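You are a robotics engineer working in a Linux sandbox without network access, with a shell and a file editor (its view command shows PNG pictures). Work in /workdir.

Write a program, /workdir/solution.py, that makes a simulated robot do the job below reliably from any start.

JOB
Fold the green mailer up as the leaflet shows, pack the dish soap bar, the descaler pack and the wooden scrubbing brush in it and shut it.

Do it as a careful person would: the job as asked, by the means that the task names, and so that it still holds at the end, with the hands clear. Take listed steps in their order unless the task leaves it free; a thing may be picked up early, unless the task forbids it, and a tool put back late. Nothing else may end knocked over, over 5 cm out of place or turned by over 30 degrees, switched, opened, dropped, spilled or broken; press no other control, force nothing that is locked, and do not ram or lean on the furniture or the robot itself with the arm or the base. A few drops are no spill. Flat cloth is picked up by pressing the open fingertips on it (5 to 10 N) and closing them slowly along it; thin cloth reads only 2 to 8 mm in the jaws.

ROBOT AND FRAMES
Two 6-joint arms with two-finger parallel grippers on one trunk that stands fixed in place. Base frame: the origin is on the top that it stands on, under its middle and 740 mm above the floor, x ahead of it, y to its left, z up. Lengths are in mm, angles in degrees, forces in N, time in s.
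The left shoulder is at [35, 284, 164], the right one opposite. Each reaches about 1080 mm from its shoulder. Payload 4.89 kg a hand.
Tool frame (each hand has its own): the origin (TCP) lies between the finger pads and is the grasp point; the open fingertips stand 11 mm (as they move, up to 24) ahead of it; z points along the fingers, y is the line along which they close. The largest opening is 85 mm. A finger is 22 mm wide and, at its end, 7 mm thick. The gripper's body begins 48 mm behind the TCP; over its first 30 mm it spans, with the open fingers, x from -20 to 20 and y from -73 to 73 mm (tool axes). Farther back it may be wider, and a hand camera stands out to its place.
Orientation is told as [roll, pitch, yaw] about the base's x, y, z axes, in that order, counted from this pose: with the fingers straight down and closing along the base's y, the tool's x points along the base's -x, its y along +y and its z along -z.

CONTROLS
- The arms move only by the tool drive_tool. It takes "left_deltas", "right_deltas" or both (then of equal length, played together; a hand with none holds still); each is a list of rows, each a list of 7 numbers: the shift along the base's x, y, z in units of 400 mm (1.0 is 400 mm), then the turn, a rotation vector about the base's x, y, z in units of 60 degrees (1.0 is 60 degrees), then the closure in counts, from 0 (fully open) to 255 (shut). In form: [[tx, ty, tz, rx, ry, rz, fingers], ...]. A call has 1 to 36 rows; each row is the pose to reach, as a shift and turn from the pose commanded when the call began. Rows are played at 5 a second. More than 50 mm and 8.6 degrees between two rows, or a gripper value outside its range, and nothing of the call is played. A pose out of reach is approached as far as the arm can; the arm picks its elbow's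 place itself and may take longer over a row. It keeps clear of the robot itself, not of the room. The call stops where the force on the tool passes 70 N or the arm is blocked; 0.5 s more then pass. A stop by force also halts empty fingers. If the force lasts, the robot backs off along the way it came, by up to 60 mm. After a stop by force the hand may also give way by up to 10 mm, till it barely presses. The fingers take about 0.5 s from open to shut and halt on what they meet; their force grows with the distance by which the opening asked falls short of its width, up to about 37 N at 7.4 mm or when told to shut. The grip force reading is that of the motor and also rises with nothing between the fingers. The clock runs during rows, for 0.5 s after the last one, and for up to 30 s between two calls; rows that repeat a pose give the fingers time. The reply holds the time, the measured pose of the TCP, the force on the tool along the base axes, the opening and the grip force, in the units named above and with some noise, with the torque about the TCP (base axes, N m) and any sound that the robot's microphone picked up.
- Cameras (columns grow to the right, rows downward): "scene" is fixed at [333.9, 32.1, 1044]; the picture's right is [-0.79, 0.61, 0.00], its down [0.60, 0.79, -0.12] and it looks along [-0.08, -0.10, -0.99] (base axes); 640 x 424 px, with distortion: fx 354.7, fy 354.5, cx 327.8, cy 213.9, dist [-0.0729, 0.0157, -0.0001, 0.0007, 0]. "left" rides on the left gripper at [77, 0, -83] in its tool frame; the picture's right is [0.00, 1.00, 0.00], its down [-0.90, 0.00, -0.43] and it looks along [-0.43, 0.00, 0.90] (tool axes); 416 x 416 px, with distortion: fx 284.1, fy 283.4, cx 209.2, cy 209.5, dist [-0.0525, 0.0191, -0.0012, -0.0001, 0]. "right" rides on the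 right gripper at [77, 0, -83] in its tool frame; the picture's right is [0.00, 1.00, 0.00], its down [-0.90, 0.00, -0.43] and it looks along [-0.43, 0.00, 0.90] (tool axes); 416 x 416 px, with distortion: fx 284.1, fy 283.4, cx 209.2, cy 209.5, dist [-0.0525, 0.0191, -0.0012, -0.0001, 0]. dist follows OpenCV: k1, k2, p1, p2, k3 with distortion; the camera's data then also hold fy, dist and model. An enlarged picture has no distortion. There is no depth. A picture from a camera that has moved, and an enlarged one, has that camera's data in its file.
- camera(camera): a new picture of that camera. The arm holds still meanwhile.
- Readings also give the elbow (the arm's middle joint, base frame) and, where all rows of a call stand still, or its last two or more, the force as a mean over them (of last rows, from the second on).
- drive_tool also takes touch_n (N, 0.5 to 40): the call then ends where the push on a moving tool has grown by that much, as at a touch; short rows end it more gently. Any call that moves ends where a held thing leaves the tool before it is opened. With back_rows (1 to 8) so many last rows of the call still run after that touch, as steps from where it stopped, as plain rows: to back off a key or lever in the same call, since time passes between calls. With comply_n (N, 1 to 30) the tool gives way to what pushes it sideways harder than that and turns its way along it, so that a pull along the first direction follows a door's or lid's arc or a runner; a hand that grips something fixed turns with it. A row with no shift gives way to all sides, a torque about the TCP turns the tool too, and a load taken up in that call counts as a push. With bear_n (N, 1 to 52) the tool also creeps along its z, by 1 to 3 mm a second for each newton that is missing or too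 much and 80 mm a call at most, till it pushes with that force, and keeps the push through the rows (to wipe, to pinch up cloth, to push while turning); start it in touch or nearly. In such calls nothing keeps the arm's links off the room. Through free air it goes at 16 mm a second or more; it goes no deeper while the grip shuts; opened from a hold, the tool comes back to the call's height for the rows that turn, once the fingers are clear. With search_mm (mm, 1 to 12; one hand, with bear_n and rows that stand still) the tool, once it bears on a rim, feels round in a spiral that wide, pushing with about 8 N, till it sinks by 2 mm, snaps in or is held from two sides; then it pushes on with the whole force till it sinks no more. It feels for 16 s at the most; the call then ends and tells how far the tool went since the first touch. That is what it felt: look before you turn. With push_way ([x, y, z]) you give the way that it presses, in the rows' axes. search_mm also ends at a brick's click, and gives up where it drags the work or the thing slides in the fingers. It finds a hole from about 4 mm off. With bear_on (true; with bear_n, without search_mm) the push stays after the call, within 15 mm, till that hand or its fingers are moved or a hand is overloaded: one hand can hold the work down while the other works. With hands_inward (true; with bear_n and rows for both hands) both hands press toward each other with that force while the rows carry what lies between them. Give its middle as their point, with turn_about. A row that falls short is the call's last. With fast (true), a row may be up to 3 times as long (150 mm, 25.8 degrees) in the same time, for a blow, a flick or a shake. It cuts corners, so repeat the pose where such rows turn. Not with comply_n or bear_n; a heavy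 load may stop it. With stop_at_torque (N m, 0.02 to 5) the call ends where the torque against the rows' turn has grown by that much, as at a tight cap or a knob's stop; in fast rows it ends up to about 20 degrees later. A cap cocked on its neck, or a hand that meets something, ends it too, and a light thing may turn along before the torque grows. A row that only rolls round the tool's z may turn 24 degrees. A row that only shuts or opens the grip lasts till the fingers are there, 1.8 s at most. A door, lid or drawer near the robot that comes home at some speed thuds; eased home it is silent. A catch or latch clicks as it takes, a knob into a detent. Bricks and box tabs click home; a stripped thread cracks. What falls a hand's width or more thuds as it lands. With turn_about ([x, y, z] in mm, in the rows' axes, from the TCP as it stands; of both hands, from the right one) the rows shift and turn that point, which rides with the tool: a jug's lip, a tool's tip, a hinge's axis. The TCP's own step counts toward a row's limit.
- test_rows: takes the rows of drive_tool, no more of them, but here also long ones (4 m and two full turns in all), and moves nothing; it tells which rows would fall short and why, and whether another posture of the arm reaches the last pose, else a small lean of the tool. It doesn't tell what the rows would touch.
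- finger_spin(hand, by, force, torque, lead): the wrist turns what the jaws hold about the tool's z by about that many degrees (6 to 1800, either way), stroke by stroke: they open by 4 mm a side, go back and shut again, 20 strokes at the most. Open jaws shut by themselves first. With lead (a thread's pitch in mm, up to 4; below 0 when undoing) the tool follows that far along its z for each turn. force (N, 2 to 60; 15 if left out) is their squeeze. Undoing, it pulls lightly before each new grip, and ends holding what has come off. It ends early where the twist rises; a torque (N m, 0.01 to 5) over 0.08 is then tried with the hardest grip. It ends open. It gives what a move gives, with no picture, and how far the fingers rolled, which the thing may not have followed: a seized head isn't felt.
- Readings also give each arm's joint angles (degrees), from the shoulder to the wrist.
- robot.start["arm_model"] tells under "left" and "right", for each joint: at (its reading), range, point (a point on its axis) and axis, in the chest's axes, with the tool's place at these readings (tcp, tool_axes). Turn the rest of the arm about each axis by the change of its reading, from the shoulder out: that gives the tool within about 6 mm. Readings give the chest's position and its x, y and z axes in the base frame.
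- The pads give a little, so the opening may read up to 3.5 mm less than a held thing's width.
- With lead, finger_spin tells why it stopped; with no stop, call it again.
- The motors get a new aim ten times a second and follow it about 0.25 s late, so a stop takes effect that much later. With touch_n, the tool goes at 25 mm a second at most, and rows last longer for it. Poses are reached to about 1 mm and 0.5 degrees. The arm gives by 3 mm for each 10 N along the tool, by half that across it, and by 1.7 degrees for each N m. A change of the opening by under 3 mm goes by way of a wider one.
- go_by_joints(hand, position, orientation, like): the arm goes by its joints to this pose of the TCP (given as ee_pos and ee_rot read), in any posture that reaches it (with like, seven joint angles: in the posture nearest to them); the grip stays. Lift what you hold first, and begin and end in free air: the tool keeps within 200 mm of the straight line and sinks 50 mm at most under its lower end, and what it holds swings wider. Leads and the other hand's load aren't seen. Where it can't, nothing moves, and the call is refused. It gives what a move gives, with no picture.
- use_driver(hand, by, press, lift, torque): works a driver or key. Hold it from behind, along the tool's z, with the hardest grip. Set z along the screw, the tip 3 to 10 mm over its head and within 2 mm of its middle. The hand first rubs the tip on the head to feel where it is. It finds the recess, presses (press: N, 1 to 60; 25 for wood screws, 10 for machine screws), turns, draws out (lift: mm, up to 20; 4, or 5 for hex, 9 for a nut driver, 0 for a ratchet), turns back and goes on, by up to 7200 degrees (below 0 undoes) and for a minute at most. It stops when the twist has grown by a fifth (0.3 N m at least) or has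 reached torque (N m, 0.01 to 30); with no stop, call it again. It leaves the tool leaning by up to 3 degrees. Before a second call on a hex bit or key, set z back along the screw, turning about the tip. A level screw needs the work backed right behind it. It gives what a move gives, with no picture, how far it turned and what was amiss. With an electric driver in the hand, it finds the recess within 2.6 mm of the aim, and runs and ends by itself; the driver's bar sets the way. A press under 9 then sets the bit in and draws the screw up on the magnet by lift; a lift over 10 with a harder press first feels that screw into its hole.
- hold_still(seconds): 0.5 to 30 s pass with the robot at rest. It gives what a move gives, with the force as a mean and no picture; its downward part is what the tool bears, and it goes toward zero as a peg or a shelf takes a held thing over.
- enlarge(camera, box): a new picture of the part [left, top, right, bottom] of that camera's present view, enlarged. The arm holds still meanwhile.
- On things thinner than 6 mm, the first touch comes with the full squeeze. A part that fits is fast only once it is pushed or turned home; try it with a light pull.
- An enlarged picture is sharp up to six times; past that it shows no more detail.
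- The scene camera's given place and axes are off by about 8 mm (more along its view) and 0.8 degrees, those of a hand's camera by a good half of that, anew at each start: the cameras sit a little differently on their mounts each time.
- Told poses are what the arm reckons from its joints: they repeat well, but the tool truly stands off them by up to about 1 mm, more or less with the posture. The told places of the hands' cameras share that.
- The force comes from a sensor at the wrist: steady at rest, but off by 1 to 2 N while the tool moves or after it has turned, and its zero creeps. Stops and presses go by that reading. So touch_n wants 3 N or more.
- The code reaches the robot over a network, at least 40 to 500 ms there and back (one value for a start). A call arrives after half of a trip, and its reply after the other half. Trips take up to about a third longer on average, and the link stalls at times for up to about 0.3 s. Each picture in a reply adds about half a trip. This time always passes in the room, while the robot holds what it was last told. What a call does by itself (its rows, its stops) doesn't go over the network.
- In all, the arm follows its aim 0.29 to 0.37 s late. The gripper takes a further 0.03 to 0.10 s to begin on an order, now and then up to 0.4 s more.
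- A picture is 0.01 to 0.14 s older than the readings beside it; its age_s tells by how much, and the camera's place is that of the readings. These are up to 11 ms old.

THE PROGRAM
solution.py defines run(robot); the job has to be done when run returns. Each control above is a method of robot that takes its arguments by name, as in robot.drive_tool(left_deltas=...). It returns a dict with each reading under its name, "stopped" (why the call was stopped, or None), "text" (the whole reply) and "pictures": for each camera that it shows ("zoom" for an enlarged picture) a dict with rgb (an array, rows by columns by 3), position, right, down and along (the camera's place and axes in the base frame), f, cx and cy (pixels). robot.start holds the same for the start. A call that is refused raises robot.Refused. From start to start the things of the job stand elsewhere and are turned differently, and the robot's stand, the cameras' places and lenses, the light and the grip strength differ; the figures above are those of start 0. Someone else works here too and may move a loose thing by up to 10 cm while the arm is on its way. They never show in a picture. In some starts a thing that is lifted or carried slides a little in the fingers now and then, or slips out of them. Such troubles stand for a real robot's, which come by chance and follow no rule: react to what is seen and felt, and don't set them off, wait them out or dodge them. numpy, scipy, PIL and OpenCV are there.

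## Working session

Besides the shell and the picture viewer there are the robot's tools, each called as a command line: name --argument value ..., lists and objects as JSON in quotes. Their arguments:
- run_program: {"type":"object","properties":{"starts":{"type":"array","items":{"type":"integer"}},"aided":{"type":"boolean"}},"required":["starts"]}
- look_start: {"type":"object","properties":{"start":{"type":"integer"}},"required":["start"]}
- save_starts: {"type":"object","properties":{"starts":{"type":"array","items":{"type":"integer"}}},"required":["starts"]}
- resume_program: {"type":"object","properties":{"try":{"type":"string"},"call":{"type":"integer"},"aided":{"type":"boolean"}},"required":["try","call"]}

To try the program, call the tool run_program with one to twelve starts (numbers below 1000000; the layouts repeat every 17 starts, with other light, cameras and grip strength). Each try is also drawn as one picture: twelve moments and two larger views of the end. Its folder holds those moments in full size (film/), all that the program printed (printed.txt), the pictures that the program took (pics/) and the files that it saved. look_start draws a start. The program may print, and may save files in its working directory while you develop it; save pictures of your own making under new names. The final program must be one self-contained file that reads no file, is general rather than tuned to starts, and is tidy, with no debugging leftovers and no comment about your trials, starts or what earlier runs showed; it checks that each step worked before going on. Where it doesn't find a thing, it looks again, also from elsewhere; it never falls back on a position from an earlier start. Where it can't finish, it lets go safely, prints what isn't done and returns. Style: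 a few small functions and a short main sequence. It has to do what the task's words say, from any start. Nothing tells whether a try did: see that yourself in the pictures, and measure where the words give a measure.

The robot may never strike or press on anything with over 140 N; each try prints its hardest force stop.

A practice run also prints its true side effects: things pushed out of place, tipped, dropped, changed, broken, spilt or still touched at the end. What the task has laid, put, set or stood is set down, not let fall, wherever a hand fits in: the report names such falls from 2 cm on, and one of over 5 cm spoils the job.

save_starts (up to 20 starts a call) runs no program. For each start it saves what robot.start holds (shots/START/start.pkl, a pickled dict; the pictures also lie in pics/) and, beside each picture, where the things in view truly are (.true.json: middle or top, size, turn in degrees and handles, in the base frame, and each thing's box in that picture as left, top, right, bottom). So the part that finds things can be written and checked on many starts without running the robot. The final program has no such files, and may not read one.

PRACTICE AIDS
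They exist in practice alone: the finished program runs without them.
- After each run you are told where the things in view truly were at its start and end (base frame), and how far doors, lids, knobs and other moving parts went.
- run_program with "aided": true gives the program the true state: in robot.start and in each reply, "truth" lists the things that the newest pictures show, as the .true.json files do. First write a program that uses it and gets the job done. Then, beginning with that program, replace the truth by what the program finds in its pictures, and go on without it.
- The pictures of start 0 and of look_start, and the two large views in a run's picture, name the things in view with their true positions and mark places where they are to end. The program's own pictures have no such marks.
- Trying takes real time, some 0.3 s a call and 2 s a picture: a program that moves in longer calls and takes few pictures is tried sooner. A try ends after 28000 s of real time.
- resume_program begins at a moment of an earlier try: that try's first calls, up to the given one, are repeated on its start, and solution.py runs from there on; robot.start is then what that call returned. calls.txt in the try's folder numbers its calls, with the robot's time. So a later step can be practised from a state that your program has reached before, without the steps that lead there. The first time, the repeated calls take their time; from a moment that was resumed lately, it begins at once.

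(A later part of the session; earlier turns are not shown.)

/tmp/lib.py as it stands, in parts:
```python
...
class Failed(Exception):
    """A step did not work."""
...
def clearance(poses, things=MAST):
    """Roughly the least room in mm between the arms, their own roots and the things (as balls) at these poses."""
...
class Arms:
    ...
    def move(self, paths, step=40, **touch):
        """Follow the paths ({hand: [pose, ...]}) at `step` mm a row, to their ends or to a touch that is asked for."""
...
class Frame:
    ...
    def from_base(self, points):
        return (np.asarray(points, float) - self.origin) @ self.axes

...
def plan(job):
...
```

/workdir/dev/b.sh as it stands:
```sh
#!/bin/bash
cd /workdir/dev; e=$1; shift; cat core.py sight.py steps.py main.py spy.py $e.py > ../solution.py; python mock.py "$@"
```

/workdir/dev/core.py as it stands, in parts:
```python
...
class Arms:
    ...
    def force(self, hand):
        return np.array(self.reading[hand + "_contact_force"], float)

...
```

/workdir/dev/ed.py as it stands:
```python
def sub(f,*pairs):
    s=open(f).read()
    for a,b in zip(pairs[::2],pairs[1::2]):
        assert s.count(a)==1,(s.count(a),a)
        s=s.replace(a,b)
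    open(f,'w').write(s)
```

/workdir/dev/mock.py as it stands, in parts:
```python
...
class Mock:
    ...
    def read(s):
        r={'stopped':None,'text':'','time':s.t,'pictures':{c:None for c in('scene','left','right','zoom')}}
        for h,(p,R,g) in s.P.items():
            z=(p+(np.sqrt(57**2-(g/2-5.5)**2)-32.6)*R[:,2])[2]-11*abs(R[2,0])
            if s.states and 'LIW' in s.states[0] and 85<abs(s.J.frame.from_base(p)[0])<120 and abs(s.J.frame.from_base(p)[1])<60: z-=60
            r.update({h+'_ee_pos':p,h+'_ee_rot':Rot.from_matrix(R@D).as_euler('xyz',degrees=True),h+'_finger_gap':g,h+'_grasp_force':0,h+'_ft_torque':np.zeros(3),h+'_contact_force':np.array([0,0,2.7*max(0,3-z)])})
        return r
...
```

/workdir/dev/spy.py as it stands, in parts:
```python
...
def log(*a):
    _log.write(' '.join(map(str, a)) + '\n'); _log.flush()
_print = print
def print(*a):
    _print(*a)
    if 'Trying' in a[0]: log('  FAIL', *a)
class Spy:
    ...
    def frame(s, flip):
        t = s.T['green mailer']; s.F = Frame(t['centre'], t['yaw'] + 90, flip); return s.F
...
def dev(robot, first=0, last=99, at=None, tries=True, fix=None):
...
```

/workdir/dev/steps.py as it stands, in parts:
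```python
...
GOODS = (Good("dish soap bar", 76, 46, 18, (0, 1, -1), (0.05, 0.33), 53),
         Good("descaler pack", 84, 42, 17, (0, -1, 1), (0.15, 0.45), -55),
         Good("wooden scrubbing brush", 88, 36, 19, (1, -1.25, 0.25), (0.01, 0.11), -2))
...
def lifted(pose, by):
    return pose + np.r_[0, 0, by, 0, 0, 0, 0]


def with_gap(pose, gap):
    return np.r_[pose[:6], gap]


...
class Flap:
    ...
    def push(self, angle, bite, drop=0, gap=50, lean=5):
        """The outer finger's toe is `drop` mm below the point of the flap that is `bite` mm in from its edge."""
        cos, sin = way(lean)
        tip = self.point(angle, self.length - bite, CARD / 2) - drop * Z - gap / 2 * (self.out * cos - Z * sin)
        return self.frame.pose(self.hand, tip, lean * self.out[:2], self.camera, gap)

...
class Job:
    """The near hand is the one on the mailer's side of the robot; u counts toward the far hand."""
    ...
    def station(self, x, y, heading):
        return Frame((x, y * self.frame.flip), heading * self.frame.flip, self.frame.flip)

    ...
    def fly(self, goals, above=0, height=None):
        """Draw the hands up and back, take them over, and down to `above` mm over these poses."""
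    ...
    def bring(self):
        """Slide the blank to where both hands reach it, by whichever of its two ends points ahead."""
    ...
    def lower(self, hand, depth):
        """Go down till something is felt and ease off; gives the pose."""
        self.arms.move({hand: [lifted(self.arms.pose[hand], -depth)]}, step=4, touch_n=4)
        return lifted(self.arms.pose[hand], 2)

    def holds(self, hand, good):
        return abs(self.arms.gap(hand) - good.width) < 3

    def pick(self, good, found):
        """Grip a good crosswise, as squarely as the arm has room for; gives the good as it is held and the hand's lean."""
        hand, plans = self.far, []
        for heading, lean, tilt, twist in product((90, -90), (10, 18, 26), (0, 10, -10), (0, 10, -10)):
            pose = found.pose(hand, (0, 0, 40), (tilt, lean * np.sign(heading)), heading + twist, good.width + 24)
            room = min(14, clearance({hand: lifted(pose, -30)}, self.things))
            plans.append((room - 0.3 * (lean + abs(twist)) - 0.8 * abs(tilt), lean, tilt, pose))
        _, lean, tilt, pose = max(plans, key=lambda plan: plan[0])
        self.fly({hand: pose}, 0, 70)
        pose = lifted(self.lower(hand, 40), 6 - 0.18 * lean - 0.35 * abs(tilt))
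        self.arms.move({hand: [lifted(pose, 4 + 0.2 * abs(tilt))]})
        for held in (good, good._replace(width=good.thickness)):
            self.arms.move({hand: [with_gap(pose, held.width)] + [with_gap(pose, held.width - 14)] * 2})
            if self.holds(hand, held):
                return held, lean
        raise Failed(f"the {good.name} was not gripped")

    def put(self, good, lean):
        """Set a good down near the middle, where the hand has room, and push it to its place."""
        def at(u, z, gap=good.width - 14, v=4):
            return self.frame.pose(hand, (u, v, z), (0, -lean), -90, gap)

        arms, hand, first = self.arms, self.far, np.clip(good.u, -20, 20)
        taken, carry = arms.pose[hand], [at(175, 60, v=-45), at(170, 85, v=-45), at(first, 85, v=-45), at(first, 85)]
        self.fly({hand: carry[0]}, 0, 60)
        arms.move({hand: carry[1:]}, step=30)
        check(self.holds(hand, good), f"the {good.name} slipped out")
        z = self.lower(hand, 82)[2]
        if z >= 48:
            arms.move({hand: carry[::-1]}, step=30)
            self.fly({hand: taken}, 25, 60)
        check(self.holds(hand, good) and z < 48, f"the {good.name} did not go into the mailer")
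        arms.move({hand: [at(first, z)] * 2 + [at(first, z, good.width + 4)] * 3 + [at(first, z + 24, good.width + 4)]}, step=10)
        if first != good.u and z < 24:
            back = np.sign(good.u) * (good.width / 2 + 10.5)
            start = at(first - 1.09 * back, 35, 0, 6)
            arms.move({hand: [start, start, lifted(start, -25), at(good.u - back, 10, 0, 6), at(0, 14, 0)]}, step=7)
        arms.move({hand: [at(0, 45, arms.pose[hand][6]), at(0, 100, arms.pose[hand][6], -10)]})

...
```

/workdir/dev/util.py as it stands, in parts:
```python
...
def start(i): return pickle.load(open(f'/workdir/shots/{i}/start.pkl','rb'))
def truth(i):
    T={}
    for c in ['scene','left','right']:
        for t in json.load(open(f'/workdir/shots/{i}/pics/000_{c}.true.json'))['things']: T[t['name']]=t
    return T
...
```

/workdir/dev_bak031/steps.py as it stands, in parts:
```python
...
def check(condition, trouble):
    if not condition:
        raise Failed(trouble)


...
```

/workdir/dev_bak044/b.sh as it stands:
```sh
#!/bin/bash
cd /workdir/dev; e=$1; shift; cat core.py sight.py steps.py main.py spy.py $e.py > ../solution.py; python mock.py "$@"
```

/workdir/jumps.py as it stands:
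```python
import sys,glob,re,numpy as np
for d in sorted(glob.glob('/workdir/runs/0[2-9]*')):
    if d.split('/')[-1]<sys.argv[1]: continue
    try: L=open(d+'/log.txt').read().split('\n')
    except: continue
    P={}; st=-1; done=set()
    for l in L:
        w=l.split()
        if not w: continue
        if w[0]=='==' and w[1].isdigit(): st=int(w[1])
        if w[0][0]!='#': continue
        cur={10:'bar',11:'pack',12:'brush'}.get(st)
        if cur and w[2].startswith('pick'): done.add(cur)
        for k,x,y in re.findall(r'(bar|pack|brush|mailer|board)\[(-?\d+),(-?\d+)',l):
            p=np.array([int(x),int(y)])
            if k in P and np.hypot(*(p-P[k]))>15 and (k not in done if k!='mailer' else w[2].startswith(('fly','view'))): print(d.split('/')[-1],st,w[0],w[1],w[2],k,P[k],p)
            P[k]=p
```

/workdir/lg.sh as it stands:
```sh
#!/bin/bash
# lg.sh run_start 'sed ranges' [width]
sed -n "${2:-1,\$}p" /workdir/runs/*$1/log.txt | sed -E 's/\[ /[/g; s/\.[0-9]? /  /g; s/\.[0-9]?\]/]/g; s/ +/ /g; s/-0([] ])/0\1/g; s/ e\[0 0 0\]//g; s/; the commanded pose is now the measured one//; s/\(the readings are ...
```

```bash
cd /workdir; ./lg.sh 044_start40005 '/^#179/,/^#181/' 170 | sed 's/ R .*|/ |/; s/\["stopped.*//'; cat dev/util.py | head -40; ls runs/044_start40005/pics/*.png | sed -n '17,22p'; python jumps.py 032 | grep -v mailer; for d in runs/0{35,42,44}_*; do ./lg.sh $(basename $d) '/== 10/,/== 13/' 400 | grep -E "board" | sed -E "s/^/$(basename $d) /; s/ [LR] (e\[[^]]*\] )?(g[0-9]+ )?F\[[^]]*\]//g; s/\(.*//" | cut -c1-130; done
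```

```text
#179 fly<put L g47 F[-1 5 -1] | pack[237,172,18],179,0 bar[260,180,65],-49,49 brush[225,231,19],149,0
#180 fly<put L g47 F[-3 9 -1] | bar[285,79,64],-180,3
#181 put<pack L g47 F[-3 9 -1] | bar[19,1,89],-180,3
import numpy as np, cv2, json, pickle
from PIL import Image
def project(p, P):
    P=np.asarray(P,float)-np.asarray(p['position'])
    z=P@np.asarray(p['along']); x=P@np.asarray(p['right'])/z; y=P@np.asarray(p['down'])/z
    if p.get('dist') is not None:
        k1,k2,p1,p2,k3=p['dist']; r=x*x+y*y; g=1+k1*r+k2*r*r+k3*r**3
        x,y=x*g+2*p1*x*y+p2*(r+2*x*x), y*g+p1*(r+2*y*y)+2*p2*x*y
    return np.stack([p['f']*x+p['cx'], p.get('fy',p['f'])*y+p['cy']],-1)
def topview(p, x0,x1,y0,y1,s=1.,z=0):
    # rows: x decreasing; cols: y decreasing
    X,Y=np.meshgrid(np.arange(x1,x0,-s),np.arange(y1,y0,-s),indexing='ij')
    uv=project(p,np.stack([X,Y,0*X+z],-1)).astype(np.float32)
    return cv2.remap(p['rgb'],uv[...,0],uv[...,1],cv2.INTER_CUBIC)
def loadpic(f):
    p=json.load(open(f[:-4]+'.json')); p['rgb']=np.array(Image.open(f).convert('RGB'))
    for k in ['position','right','down','along']: p[k]=np.array(p[k])
    return p
def start(i): return pickle.load(open(f'/workdir/shots/{i}/start.pkl','rb'))
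def truth(i):
    T={}
    for c in ['scene','left','right']:
        for t in json.load(open(f'/workdir/shots/{i}/pics/000_{c}.true.json'))['things']: T[t['name']]=t
    return T
def sheet(ims,n,fn,size=None):
    ims=[Image.fromarray(i) if isinstance(i,np.ndarray) else (Image.open(i) if isinstance(i,str) else i) for i in ims]
    if size: ims=[i.resize((int(i.width*size/i.height),size),Image.LANCZOS) for i in ims]
    w=max(i.width for i in ims);h=max(i.height for i in ims)
    W=Image.new('RGB',(w*n,h*((len(ims)+n-1)//n)))
    for j,im in enumerate(ims): W.paste(im,(w*(j%n),h*(j//n)))
    W.save(fn)
runs/044_start40005/pics/111_left.png
runs/044_start40005/pics/148_left.png
runs/044_start40005/pics/182_left.png
runs/044_start40005/pics/194_left.png
runs/044_start40005/pics/208_left.png
runs/044_start40005/pics/210_left.png
044_start40005 10 #179 t534 fly<put brush [223 256] [225 231]
035_start10209 #158 fly<view | board[268,200,5],-56,0
035_start11911 #158 fly<view | board[247,230,5],168,0
035_start17010 #157 fly<view | board[156,198,5],-16,0
035_start5114 #158 fly<view | board[292,137,5],-82,0
035_start6804 #173 pick<pack | board[223,256,5],-168,0 pack[237,188,18],-170,0 bar[208,334,19],-173,1 brush[223,258,19],-171,0
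042_start13612 #162 fly<view | board[209,243,5],56,0
042_start30006 #159 fly<view | board[263,206,5],-137,0
042_start30008 #163 fly<view | board[174,230,5],-52,0
042_start30012 #163 fly<view | board[260,264,5],47,0
042_start5114 #161 fly<view | board[292,136,5],-82,0
044_start13612 #162 fly<view | board[209,243,5],56,0
044_start40005 #178 pick<pack | board[223,255,4],-168,0 pack[238,186,17],-170,0 bar[210,333,19],-172,2 brush[223,256,18],-171,0
044_start40009 #186 lower<pick | board[237,188,4],138,0 pack[189,133,17],136,0 brush[236,187,18],135,0 ["stopped in row 10 
044_start40010 #162 fly<view | board[268,200,5],-56,0
044_start40017 #163 fly<view | board[192,227,5],-89,0
```

```bash
cd /workdir/dev; cat > t12.py <<'E'
import sys; sys.argv=sys.argv[:1]
import mock,util,numpy as np
S=mock.S; np.set_printoptions(suppress=True,precision=0,linewidth=200)
d0=S['detour']; on=[0]
def d(s,e,t):
    r=d0(s,e,t); f=sys._getframe(2).f_code.co_name
    if f in('put','pick'):
        h=[h for h in s if not np.array_equal(s[h],e[h])][0]; P=np.array([p[h] for p in r])
        if len(P)>3 or np.hypot(*P[:,3:5].T).max()>20: print(f,*[p[:6] for p in P])
    return r
S['detour']=d
for i in (4,2,10,15,16,3,12,13):
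    st=util.start(i); st['truth']=list(util.truth(i).values()); m=mock.Mock(st); print('layout',i)
    try: S['dev'](m,10,12,S['LID_AT'])
    except KeyError as e: print(e)
E
python t12.py
```

```text
layout 4
pick [258. 353. 160.  11.   4. 201.] [370. 260. 135.   0.   0. 283.] [218. 336.  70.  25.   7. 365.]
put [225. 338.  60.  25.   7. 365.] [253. 208.  60.  26.   3. 182.] [281.  78.  60.  26.  -1.  -2.]
layout 2
pick [ 188. -238.  160.   11.    4.  198.] [ 160. -242.  115.    0.   14.  157.] [ 131. -245.   70.  -11.   23.  116.]
put [ 128. -238.   60.  -11.   23.  116.] [ 204. -158.   60.    7.   12.  239.] [281. -78.  60.  26.   1. 362.]
layout 10
pick [275.  73. 160.  37. -15. 144.] [208. 100. 115.  24.  -8.  65.] [140. 127.  70.  10.  -2. -13.]
layout 15
layout 16
layout 3
layout 12
pick [204. 281. 160.  12.  -0. 178.] [204. 281. 160.  12.  -0. 178.] [146. 271.  70.  -7. -27. 234.]
put [144. 263.  60.  -7. -27. 234.] [212. 170.  60.   9. -14. 116.] [281.  78.  60.  26.  -1.  -2.]
pick [262. 229. 160.  12.  -3. 165.] [232. 232. 115.  -2. -12. 199.] [202. 234.  70. -16. -21. 233.]
put [198. 228.  60. -16. -21. 233.] [239. 153.  60.   5. -11. 116.] [281.  78.  60.  26.  -1.  -2.]
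layout 13
```

```bash
cd /workdir/dev; cat > t13.py <<'E'
import sys; sys.argv=sys.argv[:1]
import mock,util,numpy as np
S=mock.S; np.set_printoptions(suppress=True,precision=0,linewidth=200)
class Done(Exception): pass
def su(J,flap,holder,hold):
    print(flap.hand,flap.u,flap.camera,holder,hold,flap.push(0,8,2),[round(S['clearance']({holder:hold,flap.hand:flap.push(0,b,2)})) for b in(-6,8)], J.frame.axes[:2,:2].T@hold[3:5]); raise Done
S['Job'].stand_up=su
for fr in ((258.3,-186.6,213.9),(255.8,-188.6,214.0)):
    J=S['Job'](mock.Mock(util.start(0))); J.frame=S['Frame'](fr[:2],fr[2],1)
    try: J.bring()
    except Done: pass
E
python t13.py; cd ..; grep -h "passed its limit" runs/0[2-4]*/log.txt | cut -c1-250; ./lg.sh 044_start40001 '/^#20/,/^#26/' 150; grep -E "^#(9|10) " runs/044_start40001/log.txt; ls runs/044_start40001/film | head -3
```

```text
right 30 180 left [ 232. -173.   10.  -40.   -3.  184.    0.] [ 315. -112.    0.    4.    3.  304.   50.] [20, 19] [20. 35.]
right -30 180 left [ 262. -228.   10.  -38.   11.  164.    0.] [ 346. -164.    0.    4.    3.  304.   50.] [28, 27] [31. 26.]
#14 t35 stand_up<bring L F[ 0.9 -1.1 0.3] R e[ -0.1 -30.3 -18.3] g32.8 F[-0.8 -1.7 -1. ] | mailer[87,-193,3],58,1 FW26 ['stopped in row 5 (left hand): the force on the tool passed its limit at 70 N (the readings are from after the stop); the commande
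#50 t158 ears L e[45.1 9.1 1.8] g0.0 F[0.9 7.1 1.2] R F[ 1.3 -2.1 -1.6] | FW89 RFE100 ['stopped in row 13 (right hand): the force on the tool passed its limit at 70 N (the readings are from after the stop); the commanded pose is now the measured one'
#10 t29 stand_up<bring L F[1.3 1.2 1.5] R e[ 0.4 -5.5 1.5] g50.4 F[ 6.3 -2.2 -4. ] | mailer[258,-190,2],124,0 ['stopped in row 4 (left hand): the force on the tool passed its limit at 70 N (the readings are from after the stop); the commanded pose is
#20 view<find_blank left |
 SEE mailer 0,119 [255,8 -188,6] 214,0 err [-1,6 -1,6] -0,0 [0,58, 3,7, 1,92, -0,04, -0,05, 0,13]
#21 fly<hold_down L e[0 -1 0] g0 F[0 0 -1] R g50 F[6 -1 -4] |
#22 hold_down<stand_up L e[0 0 14] g0 F[6 -5 32] R e[0 0 1] g50 F[6 -1 0] |
#23 stand_up<bring L F[3 0 31] R e[0 -5 1] g52 F[6 -16 -3] | mailer[256,-191,2],124,0
#24 stand_up<bring L F[2 1 31] R e[0 -2 1] g51 F[5 -8 -2 ] | FW54
#25 stand_up<bring L F[2 1 31] R g50 F[6 -2 -4] | FW23
#26 stand_up<bring L F[2 0 31] R g50 F[6 -2 -5] | FW27
#200 pick<pack L g42 F[0 0 -1] R F[0 0 0] | pack[293,252,20],-21,0
#201 fly<put L g42 F[-10 -6 -7] R F[0 0 -1] | pack[283,139,61],115,16
#202 fly<put L e[0 0 0 ] g42 F[-13 -9 -10] R F[0 0 0] | pack[281,77,60],-1,2
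#203 put<pack L g42 F[-13 -9 -10] R F[0 0 0] | pack[-19,1,85],-2,2
#204 lower<put L e[0 0 9] g42 F[0 0 0] R F[0 0 0] | pack[-20,1,13],-2,2 ["stopped in row 21 (left hand): the force on the tool changed by as much as w
#205 put<pack L e[0 0 0 ] g46 F[0 0 0] R F[0 0 0] | pack[-19,2,12],-2,0
#206 put<pack L g0 F[0 0 0] R F[0 0 0] | pack[-54,1,12],-1,0
#207 put<pack L g0 F[0 0 0] R F[0 0 -1 ] |
#208 fly<view L g80 F[7 5 5] R e[0 0 0 ] g50 F[0 0 0 ] |
#209 fly<view L e[0 0 0 ] g83 F[8 6 6] R g50 F[0 0 0] |
#210 view<look left |
 SEE mailer 0,130 [227,9 -97,3] 178,2 err [0,4 -3,1] 0,2 
 SEE pack 0,288 [222,7 -151,9] -0,8 err [-0,9 2,3] 0,2 
== 12 pack the wooden scrubbing brush @210
#211 fly<view L g83 F[5 4 4] R g50 F[0 0 0 ] |
#212 view<seen left |
 SEE brush 0,085 [268, 185,] 158,6 err [0,4 -1, ] 0,6 
#213 fly<view L g83 F[5 4 4] R g50 F[0 0 0] |
#214 view<seen left |
 SEE brush 0,095 [267,3 185, ] 158,2 err [0,6 -1,6] 0,2 
#215 fly<pick L g60 F[5 4 4 ] R F[0 0 0 ] |
#216 lower<pick L e[0 0 11] g60 F[0 0 0] R F[0 0 0] | ["stopped in row 9 (left hand): the force on the tool changed by as much as was asked; the comma
#217 pick<pack L g60 F[0 0 -1] R F[0 0 0] |
#218 pick<pack L g35 F[0 0 -1 ] R F[0 0 -1] |
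#219 fly<put L g35 F[-5 -3 -4] R F[0 0 0] | brush[276,76,63],179,0
#220 put<pack L g35 F[-5 -4 -3] R F[0 0 0] | brush[-2,6,87],178,0
#221 lower<put L e[0 0 7] g35 F[0 0 1] R F[0 0 0] | brush[-2,7,13],178,0 ["stopped in row 21 (left hand): the force on the tool changed by as much as 
#222 put<pack L e[0 0 0 ] g39 F[0 0 0] R F[0 0 0] |
#223 put<pack L g39 F[0 0 0] R F[0 0 0] |
#224 fly<view L g84 F[8 5 6] R g50 F[0 0 0] |
#225 fly<view L g84 F[8 6 6 ] R g50 F[0 0 0] |
#226 view<look left |
 SEE mailer 0,130 [228,2 -97,3] 178,1 err [0,4 -2,8] 0,1 
 SEE brush 0,525 [220,2 -99,5] -1,2 err [-0,5 0,8] 0,8 
== 13 fold the tuck flap @226
#227 fly<hold_front L g50 F[6 5 4] R g40 F[2 3 -3] |
#228 hold_front<crease_tuck L F[6 5 5 ] R g2 F[2 3 -3] | pack[-55,3,12],-1,0 bar[54,8,12],177,0 brush[-1,9,13],178,0
#229 hold_front<crease_tuck L F[7 4 4] R e[0 0 8 ] g3 F[1 5 21] | pack[-53,1,12],-1,0 bar[56,6,12],177,0 mailer[231,-95,2],88,0 brush[1,7,13],178,0
#230 crease_tuck L F[7 5 4] R g30 F[3 2 -3 ] |
#231 fly<hold_down L F[7 5 4] R g0 F[4 1 -3] |
#232 hold_down<crease_tuck L F[7 5 4] R e[0 0 12] g0 F[2 16 39] |
#233 fly<crease_tuck L g70 F[2 2 1] R F[3 14 38] |
#234 crease_tuck L g2 F[2 1 1] R F[3 13 39] | TF-0
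#235 crease_tuck L e[0 -1 1] g2 F[3 -2 5] R F[3 12 37] | L-9 TF88
#236 crease_tuck L F[3 -2 6] R F[2 11 37] |
#237 crease_tuck L g39 F[1 1 1] R F[3 10 37] | L-1 TF47
== 14 shut the lid @237
#238 swing_lid<shut L g69 F[1 1 1] R F[3 9 37] |
#239 lead<swing_lid L g69 F[2 1 2] R F[3 9 37] |
#240 lead<swing_lid L g69 F[1 2 1] R F[3 8 37] |
#241 lead<swing_lid L e[0 0 0 ] g69 F[1 2 2] R F[3 8 37] | bar[56,4,12],177,0 L8 TF56
#242 lead<swing_lid L e[0 0 1] g70 F[0 2 3] R F[3 8 37] | TF68 brush[1,5,13],178,0
#243 lead<swing_lid L g70 F[0 2 5] R F[4 7 37] | BW89 L13 TF83
#244 lead<swing_lid L e[0 0 1] g60 F[2 1 6 ] R F[4 5 34] | pack[-53,-1,12],-1,0 TF96
#245 lead<swing_lid L e[0 0 1] g40 F[1 2 5] R F[4 5 34] | L15 TF104
#246 lead<swing_lid L e[0 0 1] g40 F[1 2 5] R F[4 6 35] | mailer[233,-95,2],89,0 L20 TF106
#247 lead<swing_lid L e[0 0 1] g41 F[2 1 5] R F[3 6 36] | L29 TF109
#248 lead<swing_lid L e[0 0 1] g41 F[1 1 5] R F[3 6 36 ] | L37 TF112
#249 lead<swing_lid L e[0 -1 2] g42 F[2 -1 7] R F[3 6 35] | L47
#250 lead<<genexpr> L e[0 5 14] g42 F[1 1 3] R F[2 1 0] | TF117 ['stopped in row 2 (left hand): the held thing left the tool']
#251 lead<<genexpr> L e[0 -2 2] g42 F[1 0 7] R e[1 -3 12] g0 F[2 0 40] | L56
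#252 lead<<genexpr> L e[0 -2 2] g40 F[1 -2 8] R F[2 1 40] | L60
#253 lead<<genexpr> L e[0 -2 2 ] g40 F[1 -1 7] R F[2 0 40] | L63 RLW88
#254 lead<swing_lid L g37 F[2 4 3] R F[3 0 40] | L68 TF114
#255 shut L e[0 0 1] g60 F[2 4 3] R F[2 0 40] | L73 TF102
#256 shut L e[0 0 1] g60 F[2 2 4] R F[3 0 39] | L80 TF98
#257 shut L e[0 0 1] g60 F[2 1 3] R F[2 0 39] | L85 TF94
#258 shut L g60 F[2 1 4] R F[2 0 41] | L91 TF89
#259 shut L F[2 1 3] R F[2 0 40] |
#260 shut L g60 F[2 2 0] R F[1 0 40] |
#9 t27 hold_down<stand_up L e[ 0.4 0.4 14.2] g0.0 F[ 9.5 -4.7 33.6] R e[ 0.1 -0.4 1.7] g50.8 F[ 6.3 -2.1 0.4] |
#10 t29 stand_up<bring L F[1.3 1.2 1.5] R e[ 0.4 -5.5 1.5] g50.4 F[ 6.3 -2.2 -4. ] | mailer[258,-190,2],124,0 ['stopped in row 4 (left hand): the force on the tool passed its limit at 70 N (the readings are from after the stop); the commanded pose is now the measured one']
00_0s.png
01_25s.png
02_68s.png
```

```bash
cd /workdir/dev; python - <<'E'
from ed import sub
sub('steps.py','''    def pick(self, good, found):
''','''    def nudge(self, good, found):
        """Push a good along its length, out from beside what is in the way, and toward the open table if possible."""
        def room(poses):
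            return min(10, *(clearance({hand: pose}, self.things) for pose in poses))

        hand, toward = self.far, np.sign(found.from_base(self.station(400, 130, 0).origin)[1])
        for ahead in (toward, -toward):
            plans = [[found.pose(hand, (0, ahead * (v - good.length / 2), 12 + 0.2 * abs(tilt)), (tilt, 0), heading) for v in (-22, 50)]
                     for tilt, heading in product((0, 15, -15, 28, -28), (0, 180))]
            start, end = max(plans, key=room)
            if room((start, end)) > 0:
                self.fly({hand: start}, 40, 80)
                if self.lower(hand, 40)[2] < start[2] + 5:
                    return self.arms.move({hand: [end, lifted(0.9 * end + 0.1 * start, 5)]}, step=8)

    def pick(self, good, found):
''','''- 0.8 * abs(tilt), lean, tilt, pose))
        _, lean, tilt, pose = max(plans, key=lambda plan: plan[0])
        self.fly({hand: pose}, 0, 70)
        pose = lifted(self.lower(hand, 40), 6 - 0.18 * lean - 0.35 * abs(tilt))
''','''- 0.8 * abs(tilt), room, lean, tilt, pose))
        _, room, lean, tilt, pose = max(plans, key=lambda plan: plan[0])
        if room > -3:
            self.fly({hand: pose}, 0, 70)
            pose = lifted(self.lower(hand, 40), 6 - 0.18 * lean - 0.35 * abs(tilt))
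        if pose[2] > 24:
            self.nudge(good, found)
            raise Failed(f"the fingers had no room beside the {good.name}")
''','''        self.fly({hand: carry[0]}, 0, 60)
        arms.move({hand: carry[1:]}, step=30)
        check(self.holds(hand, good), f"the {good.name} slipped out")
''','''        self.fly({hand: carry[0]}, 0, height)
        if self.holds(hand, good):
            arms.move({hand: carry[1:]}, step=30)
        check(self.holds(hand, good), f"the {good.name} slipped out")
''','''self.fly({hand: taken}, 25, 60)''','''self.fly({hand: taken}, 25, height)''',
'''        arms, hand, first = self.arms, self.far, np.clip(good.u, -20, 20)
        taken, carry = arms.pose[hand], [at(175, 60, v=-45),''','''        arms, hand, first, height = self.arms, self.far, np.clip(good.u, -20, 20), 50 + 1.4 * lean
        taken, carry = arms.pose[hand], [at(175, height, v=-45),''')
E
cat > f8.py <<'E'
def run(robot):
    real = Job.__init__
    def init(s, r): real(s, r); s.packed = [np.array([g.u, 3, 0]) for g in GOODS[:FIRST - 10]]
    Job.__init__ = init
    dev(robot, FIRST, LAST, fix=FIX)
E
./b.sh f1; cat > t14.py <<'E'
import sys; sys.argv=sys.argv[:1]
import mock,util,numpy as np,re,glob
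S=mock.S; np.set_printoptions(suppress=True,precision=0,linewidth=200)
# room of the best pick at the goods' places seen in runs
seen=set()
for d in sorted(glob.glob('/workdir/runs/04[24]*')):
    L=open(d+'/log.txt').read().split('\n'); lay=int(d.split('start')[1])%17; o=[]
    if lay in seen: continue
    seen.add(lay)
    for a,b in zip(L,L[1:]):
        if 'SEE' in a and 'fly<pick' in b:
            m=[float(x.replace(',','.')) for x in re.findall(r'-?\d+,\d*',a)]; g=[g for g in S['GOODS'] if g.name.endswith(a.split()[1])][0]
            hand='left' if m[2]>0 else 'right'; F=S['Frame'](m[1:3],m[3],1)
            P=[(r-0.3*(l+abs(w))-.8*abs(t),r,l,t) for h,l,t,w in S['product']((90,-90),(10,18,26),(0,10,-10),(0,10,-10)) for r in [min(14,S['clearance']({hand:F.pose(hand,(0,0,10),(t,l*np.sign(h)),h+w,g.width+24)}))]]
            o.append(tuple(int(x) for x in max(P)[1:]))
    print(lay,*o,end='; ')
E
python t14.py; grep -m1 SEE ../runs/044_start40005/log.txt; grep -m2 SEE ../runs/044_start40005/log.txt | tail -1; grep -m1 SEE ../runs/042_start5114/log.txt; grep '== 11' ../runs/044_start40005/log.txt
```

```text
12 (14, 10, 0) (11, 26, 10) (14, 26, 0); 2 (14, 26, 0) (14, 10, 0) (14, 10, 0); 13 (14, 10, 0) (14, 10, 0) (14, 10, 0) (14, 10, 0); 15 (14, 10, 0) (14, 18, 0) (13, 10, 0); 1 (11, 26, 0) (14, 10, 0) (14, 10, 0); 3 (14, 10, 0) (14, 10, 0) (14, 10, 0); 6 (14, 10, 0) (14, 26, 0) (14, 26, 0) (14, 10, 0); 7 (14, 10, 0) (14, 18, 10) (14, 10, 0); 14 (14, 10, 0) (14, 10, 0) (14, 10, 0) (14, 10, 0) (14, 10, 0) (14, 10, 0); 0 (14, 10, 0) (14, 10, 0) (14, 10, 0); 4 (14, 26, 0) (14, 10, 0) (14, 10, 0) (14, 10, 0) (14, 10, 0) (14, 10, 0) (14, 10, 0); 5 (14, 10, 0) (14, 10, 0) (14, 10, 0); 8 (14, 10, 0) (13, 10, 0) (14, 10, 0) (14, 10, 0); 9 (14, 10, 0) (14, 10, 0) (14, 10, 0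); 10 (14, 10, 0) (14, 18, 0) (14, 10, 0); 11 (14, 10, 0) (14, 10, 0) (14, 10, 0) (14, 10, 0); 16 (14, 18, 0) (14, 10, 0) (14, 10, 0);   SEE mailer 0,073 [  96,4 -197,7] 146,8 err [-0,4  0,2] -0,2 [-1,43, 4,38, -1,22, -0,12, -0,1, 0,15]
  SEE mailer 0,075 [  82,3 -164,6] 160,1 err [-0,5  0,2] 0,1 [-0,25, 4,12, -1,01, -0,13, -0,21, 0,14]
  SEE mailer 0,130 [ 279,9 -207,5] 144,9 err [-1,8 -0,2] -0,1 [0,21, -0,15, 0,14, -0,39, -0,1, 0,02]
== 11 pack the descaler pack @188
```

```bash
cd /workdir/dev; cat core.py sight.py steps.py main.py spy.py f8.py > ../solution.py; echo "FIRST, LAST, FIX = 11, 12, [-0.25, 4.12, -1.01, -0.13, -0.21, 0.14]" >> ../solution.py; cat > ../pk.sh <<'E'
#!/bin/bash
/workdir/lg.sh "$1" "${2:-1,\$}" 260 | sed -E 's/ [LR] (e\[[^]]*\] )?(g[0-9]+ )?F\[[^]]*\] \|/ |/; s/\["stopped.*//; s/ F\[[^]]*\]//' | grep -v -E '(let_go|view|left|right)[^|]*\| *$' | cut -c1-130
E
chmod +x ../pk.sh; for f in ../runs/04[24]*/log.txt; do grep -m1 SEE $f | awk '{printf "%s ", $3}'; done
```

```text
0,096 0,089 0,098 0,104 0,101 0,129 0,122 0,101 0,112 0,130 0,096 0,097 0,116 0,073 0,112 0,111 0,096 0,122 0,102 0,119 
```

resume_program --try "044_start40005" --call 187 --aided true

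```text
start 40005: the program ran to its end; ended at 823 s after 95 calls; force stops 0; side effects: pc descaler on the floor; picture: runs/045_start40005/film.png
truly, at the start (base frame, mm): green mailer middle [96.0, -198.0, 2.0], turned 57.0 degrees; dish soap bar middle [207.0, 333.0, 18.0], turned -165.0 degrees; green mailer inside top [92.0, -195.0, 3.0], turned 57.0 degrees; descaler pack middle [237.0, 191.0, 18.0], turned -170.0 degrees; wooden scrubbing brush middle [222.0, 262.0, 19.0], turned -171.0 degrees; bread board middle [222.0, 262.0, 5.0], turned -168.0 degrees
truly, at the end (base frame, mm): green mailer middle [231.0, -95.0, 2.0], turned 88.0 degrees; dish soap bar middle [231.0, -42.0, 12.0], turned 177.0 degrees; green mailer inside top [227.0, -95.0, 3.0], turned 88.0 degrees; descaler pack middle [459.0, 420.0, -719.0], turned 72.0 degrees; wooden scrubbing brush middle [225.0, 231.0, 19.0], turned 149.0 degrees; green mailer tuck flap middle [162.0, -93.0, 207.0], turned to 3.5 degrees (shut 90.0, open 0.0); green mailer right lid wing middle [190.0, -5.0, 123.0], turned to 86.4 degrees (shut 90.0, open 0.0); green mailer lid middle [164.0, -93.0, 122.0], turned to 2.4 degrees (shut 90.0, open 0.0); green mailer left lid wing middle [185.0, -182.0, 123.0], turned to 86.9 degrees (shut 90.0, open 0.0); green mailer right wall top middle [234.0, 0.0, 64.0], turned to 93.4 degrees (shut 90.0, open 0.0); green mailer front wall middle [290.0, -97.0, 33.0], turned to 89.7 degrees (shut 90.0, open 0.0); green mailer left wall top middle [228.0, -190.0, 64.0], turned to 92.9 degrees (shut 90.0, open 0.0); green mailer right inner wall middle [234.0, -4.0, 33.0], turned to 85.9 degrees (shut 90.0, open 0.0); green mailer right outer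 wall middle [234.0, 3.0, 33.0], turned to 89.6 degrees (shut 90.0, open 0.0); green mailer back wall middle [169.0, -93.0, 33.0], turned to 85.0 degrees (shut 90.0, open 0.0); green mailer left inner wall middle [228.0, -186.0, 33.0], turned to 86.4 degrees (shut 90.0, open 0.0)
truly, parts that move: green mailer right outer wall turns from 90 (shut) to 0 (open) degrees: -0 at the start, -0.2 to 90.5 on the way, 89.6 at the end; green mailer right wall top turns from 90 (shut) to 0 (open) degrees: 0 at the start, 0 to 95.6 on the way, 93.4 at the end; green mailer right back ear turns from 90 (shut) to 0 (open) degrees: 0 at the start, -6.6 to 158.8 on the way, 89.5 at the end; green mailer right inner wall turns from 90 (shut) to 0 (open) degrees: 0 at the start, 0 to 107.3 on the way, 85.9 at the end; green mailer right front ear turns from 90 (shut) to 0 (open) degrees: -0 at the start, -19.6 to 161.7 on the way, 89.5 at the end; green mailer back wall turns from 90 (shut) to 0 (open) degrees: -0 at the start, -0.1 to 138.9 on the way, 85 at the end; green mailer front wall turns from 90 (shut) to 0 (open) degrees: 0 at the start, 0 to 143.4 on the way, 89.7 at the end; green mailer lid turns from 90 (shut) to 0 (open) degrees: -0 at the start, -0 to 16.3 on the way, 2.4 at the end
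Trying again: the fingers had no room beside the descaler pack.
Trying again: the descaler pack is not seen in the mailer.
Trying again: the descaler pack is not seen in the mailer.
Trying again: the descaler pack is not seen in the mailer.
Trying again: the descaler pack is not seen in the mailer.
not done: pack the descaler pack the descaler pack is not seen in the mailer
```

```bash
cd /workdir; ./pk.sh '045_*'
```

```text
== 11 pack the descaler pack @0
#1 fly<view L g85 | board[223,255,5],-168,0 LBE90 LOW90
#2 view<seen left | RLW86
 SEE pack 0,243 [237,1 172,6] -1,6 err [0,6 -0, ] -0,6 
 SEE pack 0,270 [237,6 172,6] -1,5 err [0,6 -0,6] -0,5 
#5 fly<pick L g65 |
#6 lower<pick L e[0 0 29] g65 | 
#7 fly<nudge L g9 |
#8 fly<nudge L g0 |
#9 lower<nudge L g0 |
#10 nudge<pick L e[0 0 0 ] g0 | pack[297,169,18],177,0
 FAIL Trying again: the fingers had no room beside the descaler pack.
#11 let_go L g19 | pack[459,420,-719],72,90 ['heard: thud']
#15 view<look left | LWT93
 SEE mailer 0,132 [230,2 -94,6] 177,6 err [-0,3 -0,9] -0,4 
#16 fly<view L e[0 0 0 ] g85 | LIW86
 SEE mailer 0,130 [230,4 -94,4] 177,6 err [-0,5 -0,7] -0,4 
 FAIL Trying again: the descaler pack is not seen in the mailer.
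 SEE mailer 0,130 [230,3 -94,7] 177,6 err [-0,3 -0,7] -0,4 
 SEE mailer 0,130 [230,1 -94,4] 177,5 err [-0,6 -0,9] -0,5 
 FAIL Trying again: the descaler pack is not seen in the mailer.
 SEE mailer 0,130 [230,5 -94,6] 177,6 err [-0,3 -0,6] -0,4 
 SEE mailer 0,130 [230,3 -94,7] 177,6 err [-0,3 -0,7] -0,4 
 FAIL Trying again: the descaler pack is not seen in the mailer.
 SEE mailer 0,130 [230,3 -94,8] 177,6 err [-0,2 -0,8] -0,4 
 SEE mailer 0,129 [230,4 -94,4] 177,6 err [-0,6 -0,7] -0,4 
 FAIL Trying again: the descaler pack is not seen in the mailer.
 SEE mailer 0,130 [230,4 -94,8] 177,6 err [-0,1 -0,7] -0,4 
 SEE mailer 0,129 [230,2 -94,6] 177,5 err [-0,4 -0,8] -0,5 
 FAIL the descaler pack is not seen in the mailer
```

```bash
cd /workdir/dev; python - <<'E'
from ed import sub
sub('steps.py','[end, lifted(0.9 * end + 0.1 * start, 5)]}, step=8)','[end, (start + end) / 2, lifted((start + end) / 2, 40)]}, step=8)')
E
cat core.py sight.py steps.py main.py spy.py f8.py > ../solution.py; echo "FIRST, LAST, FIX = 11, 12, [-0.25, 4.12, -1.01, -0.13, -0.21, 0.14]" >> ../solution.py
```

```text
(no output)
```

resume_program --try "044_start40005" --call 187 --aided true

```text
start 40005: the program ran to its end; ended at 807 s after 89 calls; force stops 0; side effects: pc descaler on the floor; picture: runs/046_start40005/film.png
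truly, at the start (base frame, mm): green mailer middle [96.0, -198.0, 2.0], turned 57.0 degrees; dish soap bar middle [207.0, 333.0, 18.0], turned -165.0 degrees; green mailer inside top [92.0, -195.0, 3.0], turned 57.0 degrees; descaler pack middle [237.0, 191.0, 18.0], turned -170.0 degrees; wooden scrubbing brush middle [222.0, 262.0, 19.0], turned -171.0 degrees; bread board middle [222.0, 262.0, 5.0], turned -168.0 degrees
truly, at the end (base frame, mm): green mailer middle [231.0, -95.0, 2.0], turned 88.0 degrees; dish soap bar middle [231.0, -42.0, 12.0], turned 177.0 degrees; green mailer inside top [227.0, -95.0, 3.0], turned 88.0 degrees; wooden scrubbing brush middle [225.0, 231.0, 19.0], turned 149.0 degrees; green mailer tuck flap middle [162.0, -93.0, 207.0], turned to 3.5 degrees (shut 90.0, open 0.0); green mailer right lid wing middle [190.0, -5.0, 123.0], turned to 86.4 degrees (shut 90.0, open 0.0); green mailer lid middle [164.0, -93.0, 122.0], turned to 2.4 degrees (shut 90.0, open 0.0); green mailer left lid wing middle [185.0, -182.0, 123.0], turned to 86.9 degrees (shut 90.0, open 0.0); green mailer right wall top middle [234.0, 0.0, 64.0], turned to 93.4 degrees (shut 90.0, open 0.0); green mailer front wall middle [290.0, -97.0, 33.0], turned to 89.7 degrees (shut 90.0, open 0.0); green mailer left wall top middle [228.0, -190.0, 64.0], turned to 92.9 degrees (shut 90.0, open 0.0); green mailer right inner wall middle [234.0, -4.0, 33.0], turned to 85.9 degrees (shut 90.0, open 0.0); green mailer right outer wall middle [234.0, 3.0, 33.0], turned to 89.6 degrees (shut 90.0, open 0.0); green mailer back wall middle [169.0, -93.0, 33.0], turned to 85.0 degrees (shut 90.0, open 0.0); green mailer left inner wall middle [228.0, -186.0, 33.0],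 turned to 86.4 degrees (shut 90.0, open 0.0); green mailer left outer wall middle [228.0, -194.0, 33.0], turned to 89.6 degrees (shut 90.0, open 0.0)
truly, parts that move: green mailer tuck flap turns from 90 (shut) to 0 (open) degrees: 3.5 at the start, 3.5 to 3.5 on the way, 3.5 at the end; green mailer right lid wing turns from 90 (shut) to 0 (open) degrees: 86.4 at the start, 86.4 to 86.4 on the way, 86.4 at the end; green mailer lid turns from 90 (shut) to 0 (open) degrees: 2.4 at the start, 2.4 to 2.4 on the way, 2.4 at the end; green mailer left lid wing turns from 90 (shut) to 0 (open) degrees: 86.9 at the start, 86.9 to 86.9 on the way, 86.9 at the end; green mailer right wall top turns from 90 (shut) to 0 (open) degrees: 93.4 at the start, 93.4 to 93.4 on the way, 93.4 at the end; green mailer front wall turns from 90 (shut) to 0 (open) degrees: 89.7 at the start, 89.7 to 89.7 on the way, 89.7 at the end; green mailer left wall top turns from 90 (shut) to 0 (open) degrees: 92.9 at the start, 92.9 to 92.9 on the way, 92.9 at the end; green mailer right inner wall turns from 90 (shut) to 0 (open) degrees: 85.9 at the start, 85.9 to 85.9 on the way, 85.9 at the end
Trying again: the fingers had no room beside the descaler pack.
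Trying again: the descaler pack slipped out.
Trying again: the fingers had no room beside the descaler pack.
Trying again: the descaler pack is not seen in the mailer.
Trying again: the descaler pack is not seen in the mailer.
not done: pack the descaler pack the descaler pack is not seen in the mailer
```

```bash
cd /workdir; ./pk.sh '046_*' | grep -E "FAIL|\],|==" ; cd dev;  cat core.py sight.py steps.py main.py spy.py f8.py > ../solution.py; echo "FIRST, LAST, FIX = 11, 12, [0.21, -0.15, 0.14, -0.39, -0.1, 0.02]" >> ../solution.py
```

```text
== 11 pack the descaler pack @0
#1 fly<view L g85 | board[223,255,5],-168,0 LOW90
#10 nudge<pick L g0 | pack[297,169,18],177,0
 FAIL Trying again: the fingers had no room beside the descaler pack.
#24 fly<put L g41 | pack[283,78,69],178,0
#25 put<pack L e[49 -49 0 ] g28 | pack[278,44,9],170,180 ['stopped in row 8 (left hand): the held thing left the tool']
 FAIL Trying again: the descaler pack slipped out.
#38 nudge<pick L e[1 0 0] g0 | pack[120,204,-731],135,180 ['heard: thud']
 FAIL Trying again: the fingers had no room beside the descaler pack.
 FAIL Trying again: the descaler pack is not seen in the mailer.
 FAIL Trying again: the descaler pack is not seen in the mailer.
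 FAIL the descaler pack is not seen in the mailer
```

resume_program --try "042_start5114" --call 192 --aided true

```text
start 5114: the program ran to its end; ended at 678 s after 52 calls; force stops 0; side effects: none; picture: runs/047_start5114/film.png
truly, at the start (base frame, mm): green mailer middle [279.0, -209.0, 2.0], turned 55.0 degrees; dish soap bar middle [224.0, 119.0, 18.0], turned -76.0 degrees; green mailer inside top [276.0, -207.0, 3.0], turned 55.0 degrees; descaler pack middle [366.0, 145.0, 18.0], turned -81.0 degrees; wooden scrubbing brush middle [295.0, 132.0, 19.0], turned -82.0 degrees; green mailer right front ear middle [422.0, -162.0, 2.0], turned to -0.0 degrees (shut 90.0, open 0.0); green mailer front wall middle [353.0, -261.0, 2.0], turned to 0.0 degrees (shut 90.0, open 0.0); bread board middle [295.0, 132.0, 5.0], turned -79.0 degrees; green mailer right inner wall middle [394.0, -46.0, 2.0], turned to 0.0 degrees (shut 90.0, open 0.0); green mailer right wall top middle [374.0, -74.0, 2.0], turned to 0.0 degrees (shut 90.0, open 0.0); green mailer left front ear middle [282.0, -359.0, 2.0], turned to -0.0 degrees (shut 90.0, open 0.0); green mailer right outer wall middle [354.0, -103.0, 2.0], turned to -0.0 degrees (shut 90.0, open 0.0)
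truly, at the end (base frame, mm): green mailer middle [230.0, -96.0, 2.0], turned 88.0 degrees; dish soap bar middle [225.0, -41.0, 12.0], turned -179.0 degrees; green mailer inside top [226.0, -96.0, 3.0], turned 88.0 degrees; descaler pack middle [223.0, -150.0, 12.0], turned 174.0 degrees; wooden scrubbing brush middle [224.0, -97.0, 13.0], turned 178.0 degrees; bread board middle [292.0, 136.0, 5.0], turned -82.0 degrees; green mailer left lid wing middle [183.0, -183.0, 123.0], turned to 85.8 degrees (shut 90.0, open 0.0); green mailer left wall top middle [227.0, -191.0, 64.0], turned to 91.4 degrees (shut 90.0, open 0.0); green mailer left outer wall middle [227.0, -194.0, 33.0], turned to 89.5 degrees (shut 90.0, open 0.0); green mailer left inner wall middle [228.0, -187.0, 33.0], turned to 88.0 degrees (shut 90.0, open 0.0); green mailer right lid wing middle [188.0, -6.0, 123.0], turned to 86.5 degrees (shut 90.0, open 0.0); green mailer right wall top middle [233.0, -1.0, 64.0], turned to 92.4 degrees (shut 90.0, open 0.0); green mailer tuck flap middle [160.0, -94.0, 207.0], turned to 2.9 degrees (shut 90.0, open 0.0); green mailer front wall middle [290.0, -98.0, 33.0], turned to 88.6 degrees (shut 90.0, open 0.0); green mailer right outer wall middle [233.0, 3.0, 33.0], turned to 89.5 degrees (shut 90.0, open 0.0); green mailer right inner wall middle [233.0, -5.0, 33.0], turned to 86.9 degrees (shut 90.0, open 0.0)
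truly, parts that move: green mailer right front ear turns from 90 (shut) to 0 (open) degrees: -0 at the start, -17.8 to 160.9 on the way, 89.5 at the end; green mailer front wall turns from 90 (shut) to 0 (open) degrees: 0 at the start, 0 to 142.8 on the way, 88.6 at the end; green mailer right inner wall turns from 90 (shut) to 0 (open) degrees: 0 at the start, -0.2 to 104.7 on the way, 86.9 at the end; green mailer right wall top turns from 90 (shut) to 0 (open) degrees: 0 at the start, 0 to 94.7 on the way, 92.4 at the end; green mailer left front ear turns from 90 (shut) to 0 (open) degrees: -0 at the start, -17.8 to 163.7 on the way, 89.5 at the end; green mailer right outer wall turns from 90 (shut) to 0 (open) degrees: -0 at the start, -0.2 to 90.5 on the way, 89.5 at the end; green mailer left outer wall turns from 90 (shut) to 0 (open) degrees: -0 at the start, -0 to 90.7 on the way, 89.5 at the end; green mailer back wall turns from 90 (shut) to 0 (open) degrees: -0 at the start, -0.1 to 138.8 on the way, 84.8 at the end
Trying again: the fingers had no room beside the descaler pack.
```

```bash
cd /workdir; ./pk.sh '047_*' | grep -E "FAIL|\],|=="
```

```text
== 11 pack the descaler pack @0
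#1 fly<view L g85 | board[292,136,5],-82,0 LBE90 LIW88 LOW90
#10 nudge<pick L g0 | pack[377,146,18],-148,0 brush[294,158,19],-68,0
 FAIL Trying again: the fingers had no room beside the descaler pack.
#24 fly<put L g42 | pack[279,78,66],178,0
#25 put<pack L g42 | pack[-19,5,88],178,0
#26 lower<put L e[0 0 5] g42 | pack[-20,5,12],178,0 
#28 put<pack L g0 | pack[-54,5,12],174,0
== 12 pack the wooden scrubbing brush @32
#41 fly<put L g35 | brush[279,79,66],178,0
#42 put<pack L g35 | brush[-1,7,88],178,0
#43 lower<put L e[0 0 6] g35 | brush[-2,6,13],178,0 
== end [54 6 12] [-54 5 12] [-1 5 13] 2 2 85 86.5
```

```bash
cd /workdir; ./lg.sh '046_*' '/^#31 /,/^#38 /' 160; ./lg.sh '045_*' '/^#9 /,/^#11 /' 160; head -2 runs/046_*/calls.txt; wc -l runs/046_*/calls.txt; sed -n 1,30p dev/geo.py | grep -n -i -E "pad|heel|knuckle|link" 
```

```text
#31 view<look left |
 SEE mailer 0,111 [230,1 -94,8] 177,6 err [-0,1 -0,9] -0,4 
#32 fly<view L e[1 0 0] g85 F[1 -4 0] R g50 F[0 0 0] |
#33 view<seen left |
 SEE pack 0,145 [275,7 47,5] 168,5 err [-3, -2,9] -1,5 
#34 fly<view L e[1 0 0] g85 F[1 -3 1 ] R g50 F[0 0 0] |
#35 view<seen left |
 SEE pack 0,195 [278,9 44,4] 170,2 err [-0,6 0,8] 0,2 
#36 fly<nudge L e[1 0 0] g0 F[0 -1 0] R F[0 0 0] |
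#37 lower<nudge L g0 F[0 0 0] R F[0 0 0] |
#38 nudge<pick L e[1 0 0] g0 F[0 0 -1] R F[0 0 0] | pack[120,204,-731],135,180 ['heard: thud']
#9 lower<nudge L g0 F[0 0 0] R F[0 0 0] |
#10 nudge<pick L e[0 0 0 ] g0 F[0 0 0] R F[0 0 0] | pack[297,169,18],177,0
 FAIL Trying again: the fingers had no room beside the descaler pack.
#11 let_go L g19 F[0 0 -1] R F[0 0 0] | pack[459,420,-719],72,90 ['heard: thud']
1 0.1 s camera
2 7.0 s drive_tool
276 runs/046_start40005/calls.txt
```

```bash
cd /workdir/dev; cat > f9.py <<'E'
def run(robot):
    robot = Spy(robot); J = robot.J = Job(robot); A = robot.arms = J.arms; h = 'left'
    p = with_gap(A.pose[h], 0); d = np.array([278.9, 44.4]) - p[:2]; _print(p, np.hypot(*d)); d /= np.hypot(*d)
    p[2] += DZ; A.move({h: [p]})
    for s in STEPS:
        A.move({h: [p + np.r_[s * d, 0, 0, 0, 0, 0]]}, step=SP); t = robot.T['descaler pack']; _print(s, t['centre'], t['yaw'], t.get('tilt'), A.force(h))
E
cat core.py sight.py steps.py main.py spy.py f9.py > ../solution.py; echo "DZ, SP, STEPS = 0, 2, (10, 14, 18, 22, 30, 40, 50, 60, 72, 36)" >> ../solution.py; grep -n -i -E "pad|heel|knuckle|link" geo.py | cut -c1-330
```

```text
37:        C['pad']=prism(rect(g,g+7.5,0,37),11); C['heel']=prism([(g+7,18),(g+12,22),(g+29,45),(g+31,52),(g,50)],8)
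38:        C['knuckle']=prism(bar((g+7.5,44),(12.7,44+H)),19.5); C['link']=prism(bar((g+25.5,50.5),(np.interp(o,[0,.5,1],[55,61,62]),50.5+H+np.interp(o,[0,1],[-19.5,3.8]))),13.5)
```

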